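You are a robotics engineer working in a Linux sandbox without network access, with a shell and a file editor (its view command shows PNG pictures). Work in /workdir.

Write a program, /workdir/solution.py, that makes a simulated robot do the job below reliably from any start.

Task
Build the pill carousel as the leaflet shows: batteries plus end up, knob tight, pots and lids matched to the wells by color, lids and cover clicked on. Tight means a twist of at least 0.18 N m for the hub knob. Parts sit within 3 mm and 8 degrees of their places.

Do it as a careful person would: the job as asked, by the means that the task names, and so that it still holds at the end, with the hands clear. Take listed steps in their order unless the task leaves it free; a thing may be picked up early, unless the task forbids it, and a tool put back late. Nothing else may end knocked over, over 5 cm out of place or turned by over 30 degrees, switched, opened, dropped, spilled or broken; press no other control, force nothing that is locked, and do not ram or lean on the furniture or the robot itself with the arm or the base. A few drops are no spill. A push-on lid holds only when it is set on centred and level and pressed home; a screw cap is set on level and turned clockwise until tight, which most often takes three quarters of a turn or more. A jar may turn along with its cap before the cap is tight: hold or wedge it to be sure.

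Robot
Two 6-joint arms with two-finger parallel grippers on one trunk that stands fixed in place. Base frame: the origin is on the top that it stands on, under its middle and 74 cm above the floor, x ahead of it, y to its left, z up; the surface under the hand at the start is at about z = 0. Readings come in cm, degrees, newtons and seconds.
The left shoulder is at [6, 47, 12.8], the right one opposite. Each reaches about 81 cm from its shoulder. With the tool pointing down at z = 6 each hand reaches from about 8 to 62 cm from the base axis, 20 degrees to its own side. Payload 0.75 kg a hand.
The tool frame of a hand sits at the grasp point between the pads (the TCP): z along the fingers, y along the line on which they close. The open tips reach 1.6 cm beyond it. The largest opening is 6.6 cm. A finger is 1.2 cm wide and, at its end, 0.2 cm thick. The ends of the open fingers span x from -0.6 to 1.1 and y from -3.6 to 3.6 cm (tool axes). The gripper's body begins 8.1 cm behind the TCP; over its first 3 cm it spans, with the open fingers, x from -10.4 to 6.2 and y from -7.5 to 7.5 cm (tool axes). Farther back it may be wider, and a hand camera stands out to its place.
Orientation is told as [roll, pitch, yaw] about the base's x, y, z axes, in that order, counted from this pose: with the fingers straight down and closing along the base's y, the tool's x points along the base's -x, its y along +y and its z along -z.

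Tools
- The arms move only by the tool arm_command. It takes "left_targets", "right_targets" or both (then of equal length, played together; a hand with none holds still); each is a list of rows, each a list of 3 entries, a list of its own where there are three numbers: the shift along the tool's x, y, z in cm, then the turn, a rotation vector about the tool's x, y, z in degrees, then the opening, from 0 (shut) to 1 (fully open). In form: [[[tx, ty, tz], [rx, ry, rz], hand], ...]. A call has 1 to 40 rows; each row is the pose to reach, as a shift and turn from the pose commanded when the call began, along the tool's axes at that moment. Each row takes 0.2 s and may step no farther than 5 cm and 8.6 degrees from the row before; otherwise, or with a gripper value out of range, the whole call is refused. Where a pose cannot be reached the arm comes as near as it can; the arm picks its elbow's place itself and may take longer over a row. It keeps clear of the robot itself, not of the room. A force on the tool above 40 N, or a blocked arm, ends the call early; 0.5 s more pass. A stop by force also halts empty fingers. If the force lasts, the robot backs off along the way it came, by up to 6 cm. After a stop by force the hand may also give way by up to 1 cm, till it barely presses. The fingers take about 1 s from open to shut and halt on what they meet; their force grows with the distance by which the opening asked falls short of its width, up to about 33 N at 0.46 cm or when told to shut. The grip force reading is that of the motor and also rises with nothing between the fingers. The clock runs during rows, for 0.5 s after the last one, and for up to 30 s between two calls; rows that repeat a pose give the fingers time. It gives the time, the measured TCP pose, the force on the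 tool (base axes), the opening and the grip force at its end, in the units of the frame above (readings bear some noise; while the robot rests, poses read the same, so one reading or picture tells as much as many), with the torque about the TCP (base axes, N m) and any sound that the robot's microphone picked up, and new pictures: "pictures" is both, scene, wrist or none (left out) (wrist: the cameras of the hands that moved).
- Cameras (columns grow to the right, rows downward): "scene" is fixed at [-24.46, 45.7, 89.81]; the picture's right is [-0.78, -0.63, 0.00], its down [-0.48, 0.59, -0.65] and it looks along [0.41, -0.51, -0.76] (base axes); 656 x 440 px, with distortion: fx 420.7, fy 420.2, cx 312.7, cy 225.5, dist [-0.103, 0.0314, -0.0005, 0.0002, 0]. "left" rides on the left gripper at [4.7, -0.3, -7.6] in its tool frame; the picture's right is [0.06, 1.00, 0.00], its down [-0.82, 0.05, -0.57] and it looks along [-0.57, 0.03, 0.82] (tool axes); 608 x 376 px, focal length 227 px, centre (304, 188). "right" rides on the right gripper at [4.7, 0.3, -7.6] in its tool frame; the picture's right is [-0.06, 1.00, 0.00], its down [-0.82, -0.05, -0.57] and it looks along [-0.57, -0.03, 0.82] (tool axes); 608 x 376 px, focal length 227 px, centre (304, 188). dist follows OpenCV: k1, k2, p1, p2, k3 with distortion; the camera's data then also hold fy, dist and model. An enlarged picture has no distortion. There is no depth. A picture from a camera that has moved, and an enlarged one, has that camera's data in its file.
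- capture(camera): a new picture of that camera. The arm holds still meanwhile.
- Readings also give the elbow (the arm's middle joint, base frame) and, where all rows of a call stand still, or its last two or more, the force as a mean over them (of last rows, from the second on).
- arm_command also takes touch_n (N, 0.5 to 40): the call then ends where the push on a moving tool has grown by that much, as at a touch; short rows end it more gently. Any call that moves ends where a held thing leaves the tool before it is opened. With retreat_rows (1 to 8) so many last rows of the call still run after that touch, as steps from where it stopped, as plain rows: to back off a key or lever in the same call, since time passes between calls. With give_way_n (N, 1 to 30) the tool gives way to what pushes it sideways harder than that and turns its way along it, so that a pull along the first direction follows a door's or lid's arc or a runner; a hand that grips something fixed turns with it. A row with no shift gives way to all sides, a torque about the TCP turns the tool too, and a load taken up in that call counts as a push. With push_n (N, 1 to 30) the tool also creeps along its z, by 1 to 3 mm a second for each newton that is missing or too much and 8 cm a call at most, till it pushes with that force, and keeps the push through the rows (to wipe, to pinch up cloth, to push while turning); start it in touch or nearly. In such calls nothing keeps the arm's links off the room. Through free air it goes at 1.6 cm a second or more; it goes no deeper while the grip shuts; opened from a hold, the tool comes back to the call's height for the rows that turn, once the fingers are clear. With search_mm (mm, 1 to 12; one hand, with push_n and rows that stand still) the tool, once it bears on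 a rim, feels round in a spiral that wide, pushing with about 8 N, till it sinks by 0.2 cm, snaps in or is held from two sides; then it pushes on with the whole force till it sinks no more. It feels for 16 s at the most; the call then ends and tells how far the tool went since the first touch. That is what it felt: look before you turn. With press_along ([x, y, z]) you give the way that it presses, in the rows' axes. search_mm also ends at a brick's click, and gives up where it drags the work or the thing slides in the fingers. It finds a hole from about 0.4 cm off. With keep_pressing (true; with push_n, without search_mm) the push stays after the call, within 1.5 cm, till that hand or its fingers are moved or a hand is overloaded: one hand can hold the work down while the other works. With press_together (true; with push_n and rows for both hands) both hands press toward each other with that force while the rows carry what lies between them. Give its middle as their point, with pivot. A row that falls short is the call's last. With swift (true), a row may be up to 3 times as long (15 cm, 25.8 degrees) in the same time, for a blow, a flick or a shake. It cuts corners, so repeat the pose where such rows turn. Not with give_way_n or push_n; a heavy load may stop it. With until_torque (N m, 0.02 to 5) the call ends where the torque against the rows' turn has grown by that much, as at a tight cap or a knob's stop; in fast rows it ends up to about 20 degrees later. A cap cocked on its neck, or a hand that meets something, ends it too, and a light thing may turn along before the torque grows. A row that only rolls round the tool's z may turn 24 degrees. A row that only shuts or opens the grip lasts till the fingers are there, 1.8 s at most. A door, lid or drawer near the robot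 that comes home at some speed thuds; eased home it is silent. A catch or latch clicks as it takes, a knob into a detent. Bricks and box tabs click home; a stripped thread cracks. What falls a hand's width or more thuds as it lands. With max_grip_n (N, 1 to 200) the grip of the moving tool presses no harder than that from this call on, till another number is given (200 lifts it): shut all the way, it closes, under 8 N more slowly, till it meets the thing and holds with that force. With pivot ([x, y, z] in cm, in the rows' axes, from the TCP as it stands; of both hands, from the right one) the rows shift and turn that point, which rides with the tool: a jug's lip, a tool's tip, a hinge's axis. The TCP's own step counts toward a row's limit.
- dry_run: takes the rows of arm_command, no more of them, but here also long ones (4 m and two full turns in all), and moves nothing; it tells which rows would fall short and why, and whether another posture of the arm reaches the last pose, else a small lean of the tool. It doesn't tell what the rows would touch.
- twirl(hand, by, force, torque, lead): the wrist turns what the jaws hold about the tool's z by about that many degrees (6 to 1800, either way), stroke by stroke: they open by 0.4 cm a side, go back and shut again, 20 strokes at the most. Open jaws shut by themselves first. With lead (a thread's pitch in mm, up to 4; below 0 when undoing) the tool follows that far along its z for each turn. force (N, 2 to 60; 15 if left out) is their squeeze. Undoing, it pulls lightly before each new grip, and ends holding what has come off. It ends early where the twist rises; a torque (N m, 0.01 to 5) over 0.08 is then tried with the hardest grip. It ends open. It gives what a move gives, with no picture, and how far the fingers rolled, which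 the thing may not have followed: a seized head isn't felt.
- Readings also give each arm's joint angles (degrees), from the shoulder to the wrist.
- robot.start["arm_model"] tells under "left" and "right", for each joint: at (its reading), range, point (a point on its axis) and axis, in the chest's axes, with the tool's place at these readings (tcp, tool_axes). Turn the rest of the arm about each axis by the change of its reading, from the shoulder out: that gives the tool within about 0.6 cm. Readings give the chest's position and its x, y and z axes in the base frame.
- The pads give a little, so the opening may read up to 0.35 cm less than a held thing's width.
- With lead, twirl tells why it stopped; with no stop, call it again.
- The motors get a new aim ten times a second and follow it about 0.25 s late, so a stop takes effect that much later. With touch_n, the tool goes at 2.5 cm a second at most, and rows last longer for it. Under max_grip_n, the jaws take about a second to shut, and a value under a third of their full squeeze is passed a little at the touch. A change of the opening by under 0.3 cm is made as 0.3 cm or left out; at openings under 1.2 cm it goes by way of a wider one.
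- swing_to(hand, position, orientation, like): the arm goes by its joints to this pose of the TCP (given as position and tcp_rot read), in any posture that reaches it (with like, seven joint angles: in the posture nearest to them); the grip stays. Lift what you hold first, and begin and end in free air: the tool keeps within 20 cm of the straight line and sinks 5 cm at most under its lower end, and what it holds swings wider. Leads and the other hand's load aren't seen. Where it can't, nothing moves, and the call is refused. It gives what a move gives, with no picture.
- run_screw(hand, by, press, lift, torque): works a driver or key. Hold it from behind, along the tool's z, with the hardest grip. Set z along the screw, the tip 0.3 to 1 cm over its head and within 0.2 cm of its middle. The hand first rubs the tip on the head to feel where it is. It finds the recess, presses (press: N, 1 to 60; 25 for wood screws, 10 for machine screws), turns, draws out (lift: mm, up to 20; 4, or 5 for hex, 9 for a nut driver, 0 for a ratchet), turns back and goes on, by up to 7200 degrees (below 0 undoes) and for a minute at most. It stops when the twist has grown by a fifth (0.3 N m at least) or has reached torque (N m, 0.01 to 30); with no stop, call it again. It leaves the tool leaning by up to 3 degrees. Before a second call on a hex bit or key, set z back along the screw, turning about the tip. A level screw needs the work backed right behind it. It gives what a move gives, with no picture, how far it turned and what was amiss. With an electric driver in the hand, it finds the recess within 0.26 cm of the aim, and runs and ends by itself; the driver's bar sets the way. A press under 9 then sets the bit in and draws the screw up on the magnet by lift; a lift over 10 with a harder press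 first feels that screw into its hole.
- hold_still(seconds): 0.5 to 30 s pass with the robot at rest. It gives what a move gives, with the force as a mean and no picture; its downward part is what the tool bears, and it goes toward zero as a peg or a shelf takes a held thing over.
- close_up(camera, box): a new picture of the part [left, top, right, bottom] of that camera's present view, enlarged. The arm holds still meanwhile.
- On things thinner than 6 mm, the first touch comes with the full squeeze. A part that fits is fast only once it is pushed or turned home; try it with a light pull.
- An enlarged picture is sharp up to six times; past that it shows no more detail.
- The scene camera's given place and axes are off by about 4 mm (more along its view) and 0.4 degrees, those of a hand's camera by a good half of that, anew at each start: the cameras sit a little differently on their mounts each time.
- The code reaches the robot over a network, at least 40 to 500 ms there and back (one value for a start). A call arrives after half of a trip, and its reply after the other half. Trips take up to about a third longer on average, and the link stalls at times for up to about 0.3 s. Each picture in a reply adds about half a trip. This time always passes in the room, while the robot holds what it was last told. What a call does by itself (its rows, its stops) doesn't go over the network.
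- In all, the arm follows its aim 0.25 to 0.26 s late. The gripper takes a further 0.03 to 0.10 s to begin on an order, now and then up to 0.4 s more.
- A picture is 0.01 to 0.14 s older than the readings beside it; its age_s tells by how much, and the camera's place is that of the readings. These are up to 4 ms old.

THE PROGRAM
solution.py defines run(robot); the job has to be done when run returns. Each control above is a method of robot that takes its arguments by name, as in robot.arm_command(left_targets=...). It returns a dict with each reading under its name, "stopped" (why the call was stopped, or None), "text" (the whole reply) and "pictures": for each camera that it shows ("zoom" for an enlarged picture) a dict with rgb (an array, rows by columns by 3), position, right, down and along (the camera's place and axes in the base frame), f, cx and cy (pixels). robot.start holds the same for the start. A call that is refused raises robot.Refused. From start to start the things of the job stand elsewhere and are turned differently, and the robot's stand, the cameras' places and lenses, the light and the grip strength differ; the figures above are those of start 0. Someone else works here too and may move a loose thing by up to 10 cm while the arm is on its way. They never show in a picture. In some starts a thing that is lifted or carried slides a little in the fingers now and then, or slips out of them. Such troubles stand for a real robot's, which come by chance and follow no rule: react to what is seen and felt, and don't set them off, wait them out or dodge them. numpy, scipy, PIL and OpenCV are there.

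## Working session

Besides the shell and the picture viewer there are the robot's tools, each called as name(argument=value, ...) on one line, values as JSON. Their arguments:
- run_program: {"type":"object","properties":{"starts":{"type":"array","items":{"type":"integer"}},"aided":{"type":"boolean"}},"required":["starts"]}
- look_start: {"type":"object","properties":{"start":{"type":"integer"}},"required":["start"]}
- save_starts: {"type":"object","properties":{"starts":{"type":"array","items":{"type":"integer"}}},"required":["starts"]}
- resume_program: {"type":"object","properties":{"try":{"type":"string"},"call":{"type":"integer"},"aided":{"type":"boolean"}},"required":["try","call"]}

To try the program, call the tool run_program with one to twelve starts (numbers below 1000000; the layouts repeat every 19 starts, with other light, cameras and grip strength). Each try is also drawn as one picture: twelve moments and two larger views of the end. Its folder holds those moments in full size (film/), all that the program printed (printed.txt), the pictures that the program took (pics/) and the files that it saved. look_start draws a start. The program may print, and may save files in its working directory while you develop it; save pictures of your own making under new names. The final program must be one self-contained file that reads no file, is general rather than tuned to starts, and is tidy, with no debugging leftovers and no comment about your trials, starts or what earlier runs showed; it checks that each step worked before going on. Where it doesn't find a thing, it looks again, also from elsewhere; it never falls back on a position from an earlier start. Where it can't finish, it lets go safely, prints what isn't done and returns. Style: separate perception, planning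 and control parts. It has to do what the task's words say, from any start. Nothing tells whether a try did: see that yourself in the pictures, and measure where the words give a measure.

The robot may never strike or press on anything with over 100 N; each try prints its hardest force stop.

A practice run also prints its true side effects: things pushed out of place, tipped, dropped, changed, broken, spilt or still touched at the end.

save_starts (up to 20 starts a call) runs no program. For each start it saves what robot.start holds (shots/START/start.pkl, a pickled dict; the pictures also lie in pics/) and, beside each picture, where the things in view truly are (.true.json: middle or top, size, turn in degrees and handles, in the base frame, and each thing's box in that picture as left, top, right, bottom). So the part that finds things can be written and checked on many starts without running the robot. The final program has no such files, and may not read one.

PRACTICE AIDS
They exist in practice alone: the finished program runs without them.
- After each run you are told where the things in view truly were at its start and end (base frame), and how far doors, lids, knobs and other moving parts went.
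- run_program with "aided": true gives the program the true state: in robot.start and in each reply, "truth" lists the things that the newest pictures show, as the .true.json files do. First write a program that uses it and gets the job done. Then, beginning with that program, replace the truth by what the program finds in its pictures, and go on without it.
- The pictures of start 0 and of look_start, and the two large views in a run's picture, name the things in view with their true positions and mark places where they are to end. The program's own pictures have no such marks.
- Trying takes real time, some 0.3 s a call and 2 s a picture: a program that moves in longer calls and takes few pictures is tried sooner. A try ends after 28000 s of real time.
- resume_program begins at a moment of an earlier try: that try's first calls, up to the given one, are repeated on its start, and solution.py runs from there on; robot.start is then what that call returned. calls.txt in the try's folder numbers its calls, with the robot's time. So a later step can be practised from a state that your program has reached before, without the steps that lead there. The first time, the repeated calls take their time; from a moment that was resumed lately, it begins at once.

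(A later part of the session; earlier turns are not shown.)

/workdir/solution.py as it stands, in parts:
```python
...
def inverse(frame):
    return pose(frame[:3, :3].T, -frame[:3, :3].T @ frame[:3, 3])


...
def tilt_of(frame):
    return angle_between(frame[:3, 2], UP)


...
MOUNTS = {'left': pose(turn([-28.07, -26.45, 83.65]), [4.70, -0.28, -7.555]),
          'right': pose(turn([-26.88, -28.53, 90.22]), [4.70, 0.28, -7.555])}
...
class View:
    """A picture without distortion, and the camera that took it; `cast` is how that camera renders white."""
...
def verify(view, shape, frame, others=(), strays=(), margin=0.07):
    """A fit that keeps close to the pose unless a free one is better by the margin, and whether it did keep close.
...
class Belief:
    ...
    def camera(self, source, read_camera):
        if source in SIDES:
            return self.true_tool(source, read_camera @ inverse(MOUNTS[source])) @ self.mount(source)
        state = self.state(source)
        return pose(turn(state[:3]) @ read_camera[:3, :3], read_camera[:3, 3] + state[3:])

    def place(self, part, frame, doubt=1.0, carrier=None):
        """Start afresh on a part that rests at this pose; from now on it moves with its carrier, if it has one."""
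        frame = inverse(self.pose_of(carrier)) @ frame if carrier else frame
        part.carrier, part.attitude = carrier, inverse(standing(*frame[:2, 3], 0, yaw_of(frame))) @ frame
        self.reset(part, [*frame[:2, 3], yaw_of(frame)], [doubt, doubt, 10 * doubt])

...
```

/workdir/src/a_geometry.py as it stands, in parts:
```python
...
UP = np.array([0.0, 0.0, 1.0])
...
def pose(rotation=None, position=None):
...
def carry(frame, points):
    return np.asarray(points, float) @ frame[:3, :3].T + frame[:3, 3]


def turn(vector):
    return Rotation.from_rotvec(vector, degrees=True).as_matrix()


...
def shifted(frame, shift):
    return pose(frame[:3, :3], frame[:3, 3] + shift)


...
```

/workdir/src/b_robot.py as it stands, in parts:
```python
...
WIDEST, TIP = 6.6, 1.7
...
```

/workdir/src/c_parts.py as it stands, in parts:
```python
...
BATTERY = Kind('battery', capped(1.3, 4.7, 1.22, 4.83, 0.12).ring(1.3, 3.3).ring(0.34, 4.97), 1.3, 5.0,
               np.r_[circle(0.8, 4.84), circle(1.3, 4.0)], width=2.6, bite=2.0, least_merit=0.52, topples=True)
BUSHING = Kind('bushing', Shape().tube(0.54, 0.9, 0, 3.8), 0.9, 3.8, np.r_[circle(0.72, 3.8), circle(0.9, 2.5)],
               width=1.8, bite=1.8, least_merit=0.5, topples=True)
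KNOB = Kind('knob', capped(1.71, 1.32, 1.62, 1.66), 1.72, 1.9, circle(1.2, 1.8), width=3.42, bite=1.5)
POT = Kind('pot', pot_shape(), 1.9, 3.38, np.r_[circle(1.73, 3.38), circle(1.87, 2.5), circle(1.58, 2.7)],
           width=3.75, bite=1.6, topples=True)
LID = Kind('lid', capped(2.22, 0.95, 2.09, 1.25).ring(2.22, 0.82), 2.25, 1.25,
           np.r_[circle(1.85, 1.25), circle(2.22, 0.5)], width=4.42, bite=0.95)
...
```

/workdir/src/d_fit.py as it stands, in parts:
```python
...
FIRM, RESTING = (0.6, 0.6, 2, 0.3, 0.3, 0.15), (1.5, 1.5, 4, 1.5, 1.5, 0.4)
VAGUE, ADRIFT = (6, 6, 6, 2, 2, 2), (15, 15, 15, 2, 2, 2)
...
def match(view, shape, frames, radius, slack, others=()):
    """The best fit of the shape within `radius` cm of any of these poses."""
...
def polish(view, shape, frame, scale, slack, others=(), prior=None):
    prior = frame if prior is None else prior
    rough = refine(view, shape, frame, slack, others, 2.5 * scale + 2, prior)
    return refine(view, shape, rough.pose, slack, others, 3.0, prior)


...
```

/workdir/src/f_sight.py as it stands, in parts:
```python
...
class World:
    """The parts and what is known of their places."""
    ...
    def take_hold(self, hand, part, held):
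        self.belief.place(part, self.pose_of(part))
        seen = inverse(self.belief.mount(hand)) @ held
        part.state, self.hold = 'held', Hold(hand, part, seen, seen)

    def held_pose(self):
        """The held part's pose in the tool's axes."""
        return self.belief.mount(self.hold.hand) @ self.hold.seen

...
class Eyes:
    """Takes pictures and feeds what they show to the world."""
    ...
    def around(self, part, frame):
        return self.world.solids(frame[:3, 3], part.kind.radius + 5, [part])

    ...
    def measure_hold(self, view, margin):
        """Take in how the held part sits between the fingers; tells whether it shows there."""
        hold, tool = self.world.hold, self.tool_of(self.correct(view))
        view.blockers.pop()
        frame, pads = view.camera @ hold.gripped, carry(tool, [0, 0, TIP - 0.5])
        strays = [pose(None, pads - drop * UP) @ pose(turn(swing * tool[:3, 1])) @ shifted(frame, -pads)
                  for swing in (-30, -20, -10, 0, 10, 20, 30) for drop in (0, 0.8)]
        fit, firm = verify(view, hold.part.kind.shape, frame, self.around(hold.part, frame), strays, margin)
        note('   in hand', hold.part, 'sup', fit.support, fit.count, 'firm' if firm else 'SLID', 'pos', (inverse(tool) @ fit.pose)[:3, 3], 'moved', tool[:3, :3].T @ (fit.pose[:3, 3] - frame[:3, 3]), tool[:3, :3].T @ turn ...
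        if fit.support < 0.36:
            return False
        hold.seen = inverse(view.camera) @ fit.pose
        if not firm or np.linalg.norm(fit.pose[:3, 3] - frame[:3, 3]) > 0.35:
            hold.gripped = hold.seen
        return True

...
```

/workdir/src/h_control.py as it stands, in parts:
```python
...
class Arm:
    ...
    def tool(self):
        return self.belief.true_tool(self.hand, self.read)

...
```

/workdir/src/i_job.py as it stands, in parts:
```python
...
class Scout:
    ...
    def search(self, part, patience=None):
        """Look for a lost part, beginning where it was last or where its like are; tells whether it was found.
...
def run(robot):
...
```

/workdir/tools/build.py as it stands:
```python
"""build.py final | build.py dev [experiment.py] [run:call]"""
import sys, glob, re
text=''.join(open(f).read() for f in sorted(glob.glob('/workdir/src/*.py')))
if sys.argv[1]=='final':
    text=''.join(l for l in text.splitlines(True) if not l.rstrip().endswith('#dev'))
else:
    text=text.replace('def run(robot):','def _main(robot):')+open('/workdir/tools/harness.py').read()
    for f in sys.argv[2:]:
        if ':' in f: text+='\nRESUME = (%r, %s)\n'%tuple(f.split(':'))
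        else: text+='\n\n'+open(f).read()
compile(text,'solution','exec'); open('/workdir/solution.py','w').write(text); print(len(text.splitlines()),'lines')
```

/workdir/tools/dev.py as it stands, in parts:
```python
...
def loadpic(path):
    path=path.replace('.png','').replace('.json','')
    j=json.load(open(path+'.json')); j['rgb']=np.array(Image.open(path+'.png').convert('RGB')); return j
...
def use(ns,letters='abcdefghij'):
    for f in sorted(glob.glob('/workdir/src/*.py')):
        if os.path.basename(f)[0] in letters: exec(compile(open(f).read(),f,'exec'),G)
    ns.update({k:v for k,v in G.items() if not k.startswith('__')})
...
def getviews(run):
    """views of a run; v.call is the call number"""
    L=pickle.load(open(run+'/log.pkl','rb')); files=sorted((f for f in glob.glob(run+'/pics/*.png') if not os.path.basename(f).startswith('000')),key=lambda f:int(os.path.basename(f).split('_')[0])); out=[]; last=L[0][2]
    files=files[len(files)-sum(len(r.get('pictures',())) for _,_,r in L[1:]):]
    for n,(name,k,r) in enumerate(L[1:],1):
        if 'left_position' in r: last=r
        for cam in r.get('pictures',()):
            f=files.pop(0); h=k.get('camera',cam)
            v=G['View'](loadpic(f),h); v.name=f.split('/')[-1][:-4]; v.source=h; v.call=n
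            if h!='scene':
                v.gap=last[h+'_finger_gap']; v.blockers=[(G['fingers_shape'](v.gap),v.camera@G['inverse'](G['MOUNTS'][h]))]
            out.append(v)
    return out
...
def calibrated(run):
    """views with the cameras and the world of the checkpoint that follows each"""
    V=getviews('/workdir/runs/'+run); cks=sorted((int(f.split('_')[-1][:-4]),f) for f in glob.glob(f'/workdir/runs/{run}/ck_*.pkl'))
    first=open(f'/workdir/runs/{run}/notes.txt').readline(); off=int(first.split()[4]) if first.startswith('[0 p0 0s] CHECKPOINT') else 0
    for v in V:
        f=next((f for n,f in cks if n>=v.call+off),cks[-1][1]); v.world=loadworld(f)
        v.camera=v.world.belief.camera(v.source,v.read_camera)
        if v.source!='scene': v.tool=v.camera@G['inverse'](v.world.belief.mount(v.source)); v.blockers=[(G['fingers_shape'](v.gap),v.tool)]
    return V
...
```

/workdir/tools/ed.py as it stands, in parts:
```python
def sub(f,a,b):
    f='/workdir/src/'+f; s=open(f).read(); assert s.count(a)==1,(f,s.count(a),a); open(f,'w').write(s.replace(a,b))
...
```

```bash
cd /workdir/tools; cat > /tmp/t.py <<'EOF'
from dev import *
import re
use(globals(),'abcdef')
def verify2(view, shape, frame, others=(), strays=(), margin=0.07):
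    firm = match(view, shape, [frame], 0.5, FIRM, others)
    free = polish(view, shape, firm.pose, 1, VAGUE, others)
    best=0
    for start in strays if max(firm.support, free.support) < 0.55 else ():
        stray = match(view, shape, [start], 1.0, VAGUE, others)
        best=max(best,stray.support)
        free = stray if stray.support > max(firm.support + 2 * margin, free.support) else free
    return firm,free,best
K={'battery':BATTERY,'bushing':BUSHING,'knob':KNOB,'pot':POT,'lid':LID}
for d in sorted(glob.glob('/workdir/runs/04[69]_start*')+glob.glob('/workdir/runs/03[26]_start*')):
    if not os.path.exists(d+'/log.pkl'): continue
    rows=[]
    for l in open(d+'/notes.txt'):
        m=re.search(r'^\[(\d+) .*in hand (?:\w+ )??(battery|bushing|knob|pot|lid) sup ([\d.]+) (\d+) firm pos \[(.*?)\]',l)
        if m and float(m[3])<0.55: rows.append((int(m[1]),K[m[2]],float(m[3]),np.array(m[5].split(),float)))
    if not rows: continue
    try: V={v.call:v for v in calibrated(os.path.basename(d))}
    except Exception as e: print(d,'skip',repr(e)[:60]); continue
    for call,kind,sup,pos in rows:
        v=V.get(call)
        if v is None: continue
        frame=pose(None,carry(v.tool,pos)); pads=carry(v.tool,[0,0,TIP-.5])
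        strays=[pose(None,pads-dr*UP)@pose(turn(s*v.tool[:3,1]))@shifted(frame,-pads) for s in (-30,-20,-10,0,10,20,30) for dr in (0,.8)]
        t=time.process_time(); firm,free,best=verify2(v,kind.shape,frame,(),strays)
        print(os.path.basename(d),call,kind.name,sup,'firm %.2f best stray %.2f gain %.2f  %.1fs'%(firm.support,best,best-firm.support if best else 0,time.process_time()-t),flush=True)
EOF
PYTHONPATH=.:$PYTHONPATH timeout 560 python /tmp/t.py
```

```text
032_start100 193 knob 0.53 firm 0.54 best stray 0.54 gain 0.01  1.6s
032_start100 207 knob 0.46 firm 0.45 best stray 0.53 gain 0.08  1.6s
032_start100 209 knob 0.46 firm 0.46 best stray 0.53 gain 0.07  1.8s
032_start100 382 pot 0.51 firm 0.45 best stray 0.00 gain 0.00  0.2s
032_start110 197 knob 0.5 firm 0.51 best stray 0.51 gain 0.01  1.2s
032_start110 199 knob 0.49 firm 0.49 best stray 0.51 gain 0.02  1.6s
032_start110 669 lid 0.53 firm 0.54 best stray 0.54 gain -0.00  1.6s
032_start113 186 knob 0.54 firm 0.54 best stray 0.59 gain 0.05  1.6s
032_start121 196 knob 0.54 firm 0.54 best stray 0.56 gain 0.02  1.7s
032_start121 209 knob 0.52 firm 0.52 best stray 0.55 gain 0.03  1.7s
032_start121 211 knob 0.49 firm 0.49 best stray 0.55 gain 0.06  1.7s
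032_start140 196 knob 0.52 firm 0.52 best stray 0.53 gain 0.02  1.5s
032_start140 212 knob 0.54 firm 0.54 best stray 0.55 gain 0.01  1.9s
032_start140 214 knob 0.51 firm 0.50 best stray 0.52 gain 0.01  2.2s
032_start26 211 knob 0.53 firm 0.55 best stray 0.56 gain 0.01  2.4s
036_start142 195 knob 0.51 firm 0.51 best stray 0.56 gain 0.05  1.7s
036_start142 197 knob 0.48 firm 0.48 best stray 0.55 gain 0.07  1.8s
036_start142 321 pot 0.53 firm 0.54 best stray 0.55 gain 0.00  2.4s
036_start144 188 knob 0.48 firm 0.48 best stray 0.56 gain 0.08  1.8s
036_start144 190 knob 0.52 firm 0.52 best stray 0.61 gain 0.09  1.4s
036_start144 442 pot 0.54 firm 0.53 best stray 0.54 gain 0.01  1.5s
036_start147 424 pot 0.54 firm 0.54 best stray 0.00 gain 0.00  0.2s
036_start148 578 lid 0.54 firm 0.54 best stray 0.54 gain 0.00  1.9s
046_start159 211 knob 0.51 firm 0.50 best stray 0.50 gain -0.00  1.8s
046_start159 224 knob 0.48 firm 0.47 best stray 0.48 gain 0.01  1.4s
046_start159 226 knob 0.49 firm 0.49 best stray 0.49 gain 0.00  1.7s
046_start203 191 knob 0.5 firm 0.50 best stray 0.50 gain -0.00  1.7s
046_start203 209 knob 0.49 firm 0.48 best stray 0.49 gain 0.01  1.3s
046_start203 223 knob 0.44 firm 0.44 best stray 0.48 gain 0.05  1.1s
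046_start203 225 knob 0.42 firm 0.42 best stray 0.48 gain 0.06  1.6s
046_start210 221 knob 0.48 firm 0.47 best stray 0.52 gain 0.05  1.1s
046_start210 223 knob 0.51 firm 0.52 best stray 0.55 gain 0.03  1.2s
046_start259 80 battery 0.53 firm 0.53 best stray 0.53 gain 0.00  1.9s
046_start259 222 knob 0.53 firm 0.53 best stray 0.54 gain 0.01  1.3s
046_start259 224 knob 0.48 firm 0.47 best stray 0.52 gain 0.05  1.4s
046_start259 362 pot 0.53 firm 0.52 best stray 0.53 gain 0.01  1.9s
046_start278 194 knob 0.49 firm 0.49 best stray 0.52 gain 0.03  1.7s
046_start278 196 knob 0.46 firm 0.47 best stray 0.51 gain 0.04  1.8s
046_start278 420 pot 0.54 firm 0.54 best stray 0.55 gain 0.00  1.8s
046_start278 422 pot 0.52 firm 0.53 best stray 0.53 gain -0.00  1.7s
046_start293 248 knob 0.52 firm 0.54 best stray 0.56 gain 0.03  2.1s
046_start304 94 battery 0.51 firm 0.51 best stray 0.00 gain 0.00  0.1s
049_start171 98 battery 0.53 firm 0.53 best stray 0.58 gain 0.05  1.5s
049_start171 225 knob 0.54 firm 0.55 best stray 0.56 gain 0.01  1.5s
049_start173 184 knob 0.53 firm 0.53 best stray 0.58 gain 0.04  1.3s
049_start173 186 knob 0.54 firm 0.54 best stray 0.59 gain 0.04  1.5s
049_start173 343 pot 0.54 firm 0.54 best stray 0.55 gain 0.01  1.8s
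049_start176 214 knob 0.49 firm 0.47 best stray 0.59 gain 0.12  1.9s
049_start176 216 knob 0.49 firm 0.49 best stray 0.58 gain 0.10  1.7s
049_start178 193 knob 0.54 firm 0.54 best stray 0.54 gain 0.01  1.0s
049_start178 208 knob 0.5 firm 0.51 best stray 0.58 gain 0.07  1.6s
049_start183 208 knob 0.54 firm 0.55 best stray 0.00 gain 0.00  0.2s
049_start187 217 knob 0.48 firm 0.49 best stray 0.53 gain 0.04  1.6s
049_start187 219 knob 0.49 firm 0.49 best stray 0.55 gain 0.06  1.8s
049_start187 435 pot 0.53 firm 0.54 best stray 0.54 gain -0.00  2.2s
049_start187 661 lid 0.54 firm 0.53 best stray 0.53 gain 0.00  1.6s
049_start188 192 knob 0.51 firm 0.51 best stray 0.52 gain 0.00  1.7s
049_start188 194 knob 0.49 firm 0.49 best stray 0.52 gain 0.03  2.0s
049_start188 402 pot 0.46 firm 0.47 best stray 0.48 gain 0.02  1.9s
049_start188 404 pot 0.5 firm 0.50 best stray 0.49 gain -0.01  2.4s
049_start189 177 knob 0.5 firm 0.50 best stray 0.55 gain 0.05  1.8s
```

```bash
cd /workdir; cat > /tmp/m.py <<'EOF'
import cv2,glob,numpy as np,os,sys
def strip(run,a,b):
    fs=sorted(glob.glob(f'/workdir/runs/{run}/pics/*zoom.png'))[a:b]
    t=[]
    for k,f in enumerate(fs):
        im=cv2.resize(cv2.imread(f),(228,141),interpolation=cv2.INTER_AREA); cv2.putText(im,run[-3:]+':'+str(a+k),(3,14),0,.45,(0,255,255),1); t.append(im)
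    while len(t)%8: t.append(np.zeros_like(t[0]))
    return np.vstack([np.hstack(t[i:i+8]) for i in range(0,len(t),8)])
args=sys.argv[1:]
cv2.imwrite('/workdir/view/a.png',np.vstack([strip(args[i],int(args[i+1]),int(args[i+2])) for i in range(0,len(args),3)]))
EOF
python /tmp/m.py 051_start195 26 42 051_start197 40 56 051_start192 62 78 050_start169 80 104
```

```text
(no output)
```

View /workdir/view/a.png

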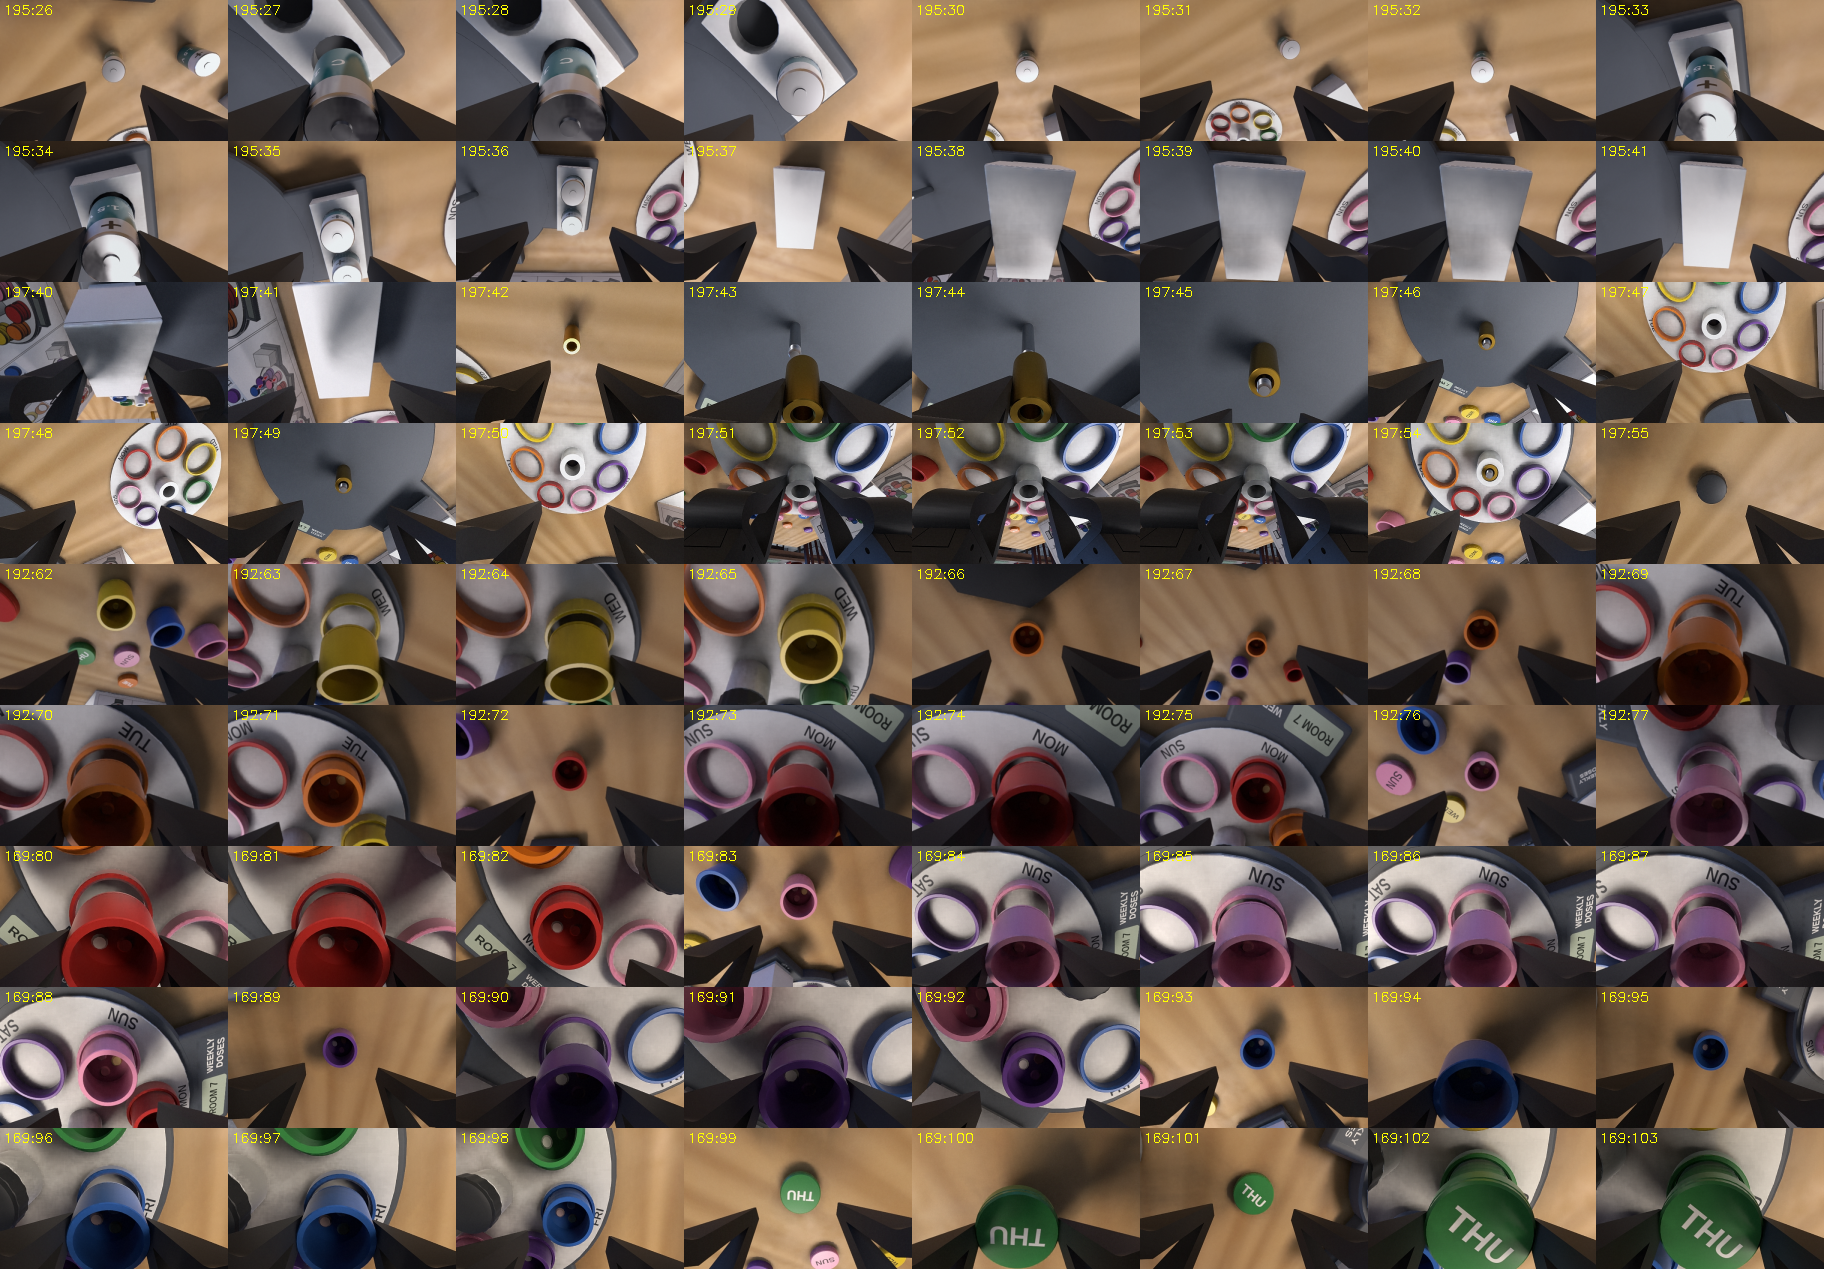

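```bash
cd /workdir/tools; cat > /tmp/e.py <<'EOF'
from ed import *
sub('f_sight.py','''        fit, firm = verify(view, hold.part.kind.shape, frame, self.around(hold.part, frame), strays, margin)
''','''        shape, others = hold.part.kind.shape, self.around(hold.part, frame)
        fit, firm = verify(view, shape, frame, others, strays, margin)
        if fit.support < 0.45:
            best = max((match(view, shape, [stray], 1.0, VAGUE, others) for stray in strays),
                       key=lambda candidate: candidate.support)
            if best.support > fit.support + 0.2:
                fit, firm = best, False
''')
EOF
cat ed.py | head -20; PYTHONPATH=.:$PYTHONPATH python /tmp/e.py; grep -n "def measure_hold" -A24 ../src/f_sight.py | cut -c1-150
cat > /tmp/t.py <<'EOF'
from dev import *
import types
use(globals(),'abcdef')
for n in ('086','090','096','101','105','145','181'):
    v=View(loadpic(f'/workdir/runs/051_start179/pics/{n}_zoom'),'left',2.4); tool=v.camera@inverse(MOUNTS['left'])
    w=World(); e=Eyes(types.SimpleNamespace(robot=types.SimpleNamespace(start={'pictures':{}})),w); e.whites['left']=[]
    b=w.batteries[0]; frame=pose(None,carry(tool,[0.2,0,TIP-0.15])-3.15*UP); w.belief.place(b,frame); w.take_hold('left',b,inverse(tool)@frame)
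    ok=e.measure_hold(v,0.07); print(n,ok,carry(w.held_pose(),[0,0,5]),round(tilt_of(tool@w.held_pose()),1))
EOF
PYTHONPATH=.:$PYTHONPATH python /tmp/t.py && python build.py final && python lint.py; diff ../bak/final_01/solution.py ../solution.py
```

```text
def sub(f,a,b):
    f='/workdir/src/'+f; s=open(f).read(); assert s.count(a)==1,(f,s.count(a),a); open(f,'w').write(s.replace(a,b))
def span(f,a,b,new):
    """replace from a up to (not including) b"""
    f='/workdir/src/'+f; s=open(f).read(); assert s.count(a)==1,(f,s.count(a),a); i=s.index(a); j=s.index(b,i+len(a)) if b else len(s); open(f,'w').write(s[:i]+new+s[j:])
269:    def measure_hold(self, view, margin):
270-        """Take in how the held part sits between the fingers; tells whether it shows there."""
271-        hold, tool = self.world.hold, self.tool_of(self.correct(view))
272-        view.blockers.pop()
273-        frame, pads = view.camera @ hold.gripped, carry(tool, [0, 0, TIP - 0.5])
274-        strays = [pose(None, pads - drop * UP) @ pose(turn(swing * tool[:3, 1])) @ shifted(frame, -pads)
275-                  for swing in (-30, -20, -10, 0, 10, 20, 30) for drop in (0, 0.8)]
276-        shape, others = hold.part.kind.shape, self.around(hold.part, frame)
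277-        fit, firm = verify(view, shape, frame, others, strays, margin)
278-        if fit.support < 0.45:
279-            best = max((match(view, shape, [stray], 1.0, VAGUE, others) for stray in strays),
280-                       key=lambda candidate: candidate.support)
281-            if best.support > fit.support + 0.2:
282-                fit, firm = best, False
283-        note('   in hand', hold.part, 'sup', fit.support, fit.count, 'firm' if firm else 'SLID', 'pos', (inverse(tool) @ fit.pose)[:3, 3], 'moved'
284-        if fit.support < 0.36:
285-            return False
286-        hold.seen = inverse(view.camera) @ fit.pose
287-        if not firm or np.linalg.norm(fit.pose[:3, 3] - frame[:3, 3]) > 0.35:
288-            hold.gripped = hold.seen
289-        return True
290-
291-    def measure_seated(self, view, part):
292-        """The pose of a part that has just been let go, or None if it doesn't show where it was left."""
293-        frame = self.world.pose_of(part)
086 True [ 0.64 -0.15  0.87] 11.6
090 True [ 0.8  -0.17  0.77] 6.6
096 True [ 0.8  -0.17  0.77] 6.6
101 True [ 0.64 -0.16  0.87] 11.4
105 True [ 0.8  -0.18  0.77] 6.7
145 True [ 0.29 -0.12 -0.68] 3.5
181 True [ 0.4  -0.12 -0.69] 3.5
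2282 lines
single use: ['__str__', 'run']
undefined: set()
2283 lines; >120: 0 >130: 0 >140: 0 max 120
["                print(f'Setback with the {part}: {mishap}.')", "        print('The carousel is built.')", '        print(f\'Stopped: {trouble}. Not fitted: {", ".join(left) or "nothing"}.\')']
1151c1151,1157
<         fit, firm = verify(view, hold.part.kind.shape, frame, self.around(hold.part, frame), strays, margin)
---
>         shape, others = hold.part.kind.shape, self.around(hold.part, frame)
>         fit, firm = verify(view, shape, frame, others, strays, margin)
>         if fit.support < 0.45:
>             best = max((match(view, shape, [stray], 1.0, VAGUE, others) for stray in strays),
>                        key=lambda candidate: candidate.support)
>             if best.support > fit.support + 0.2:
>                 fit, firm = best, False
```

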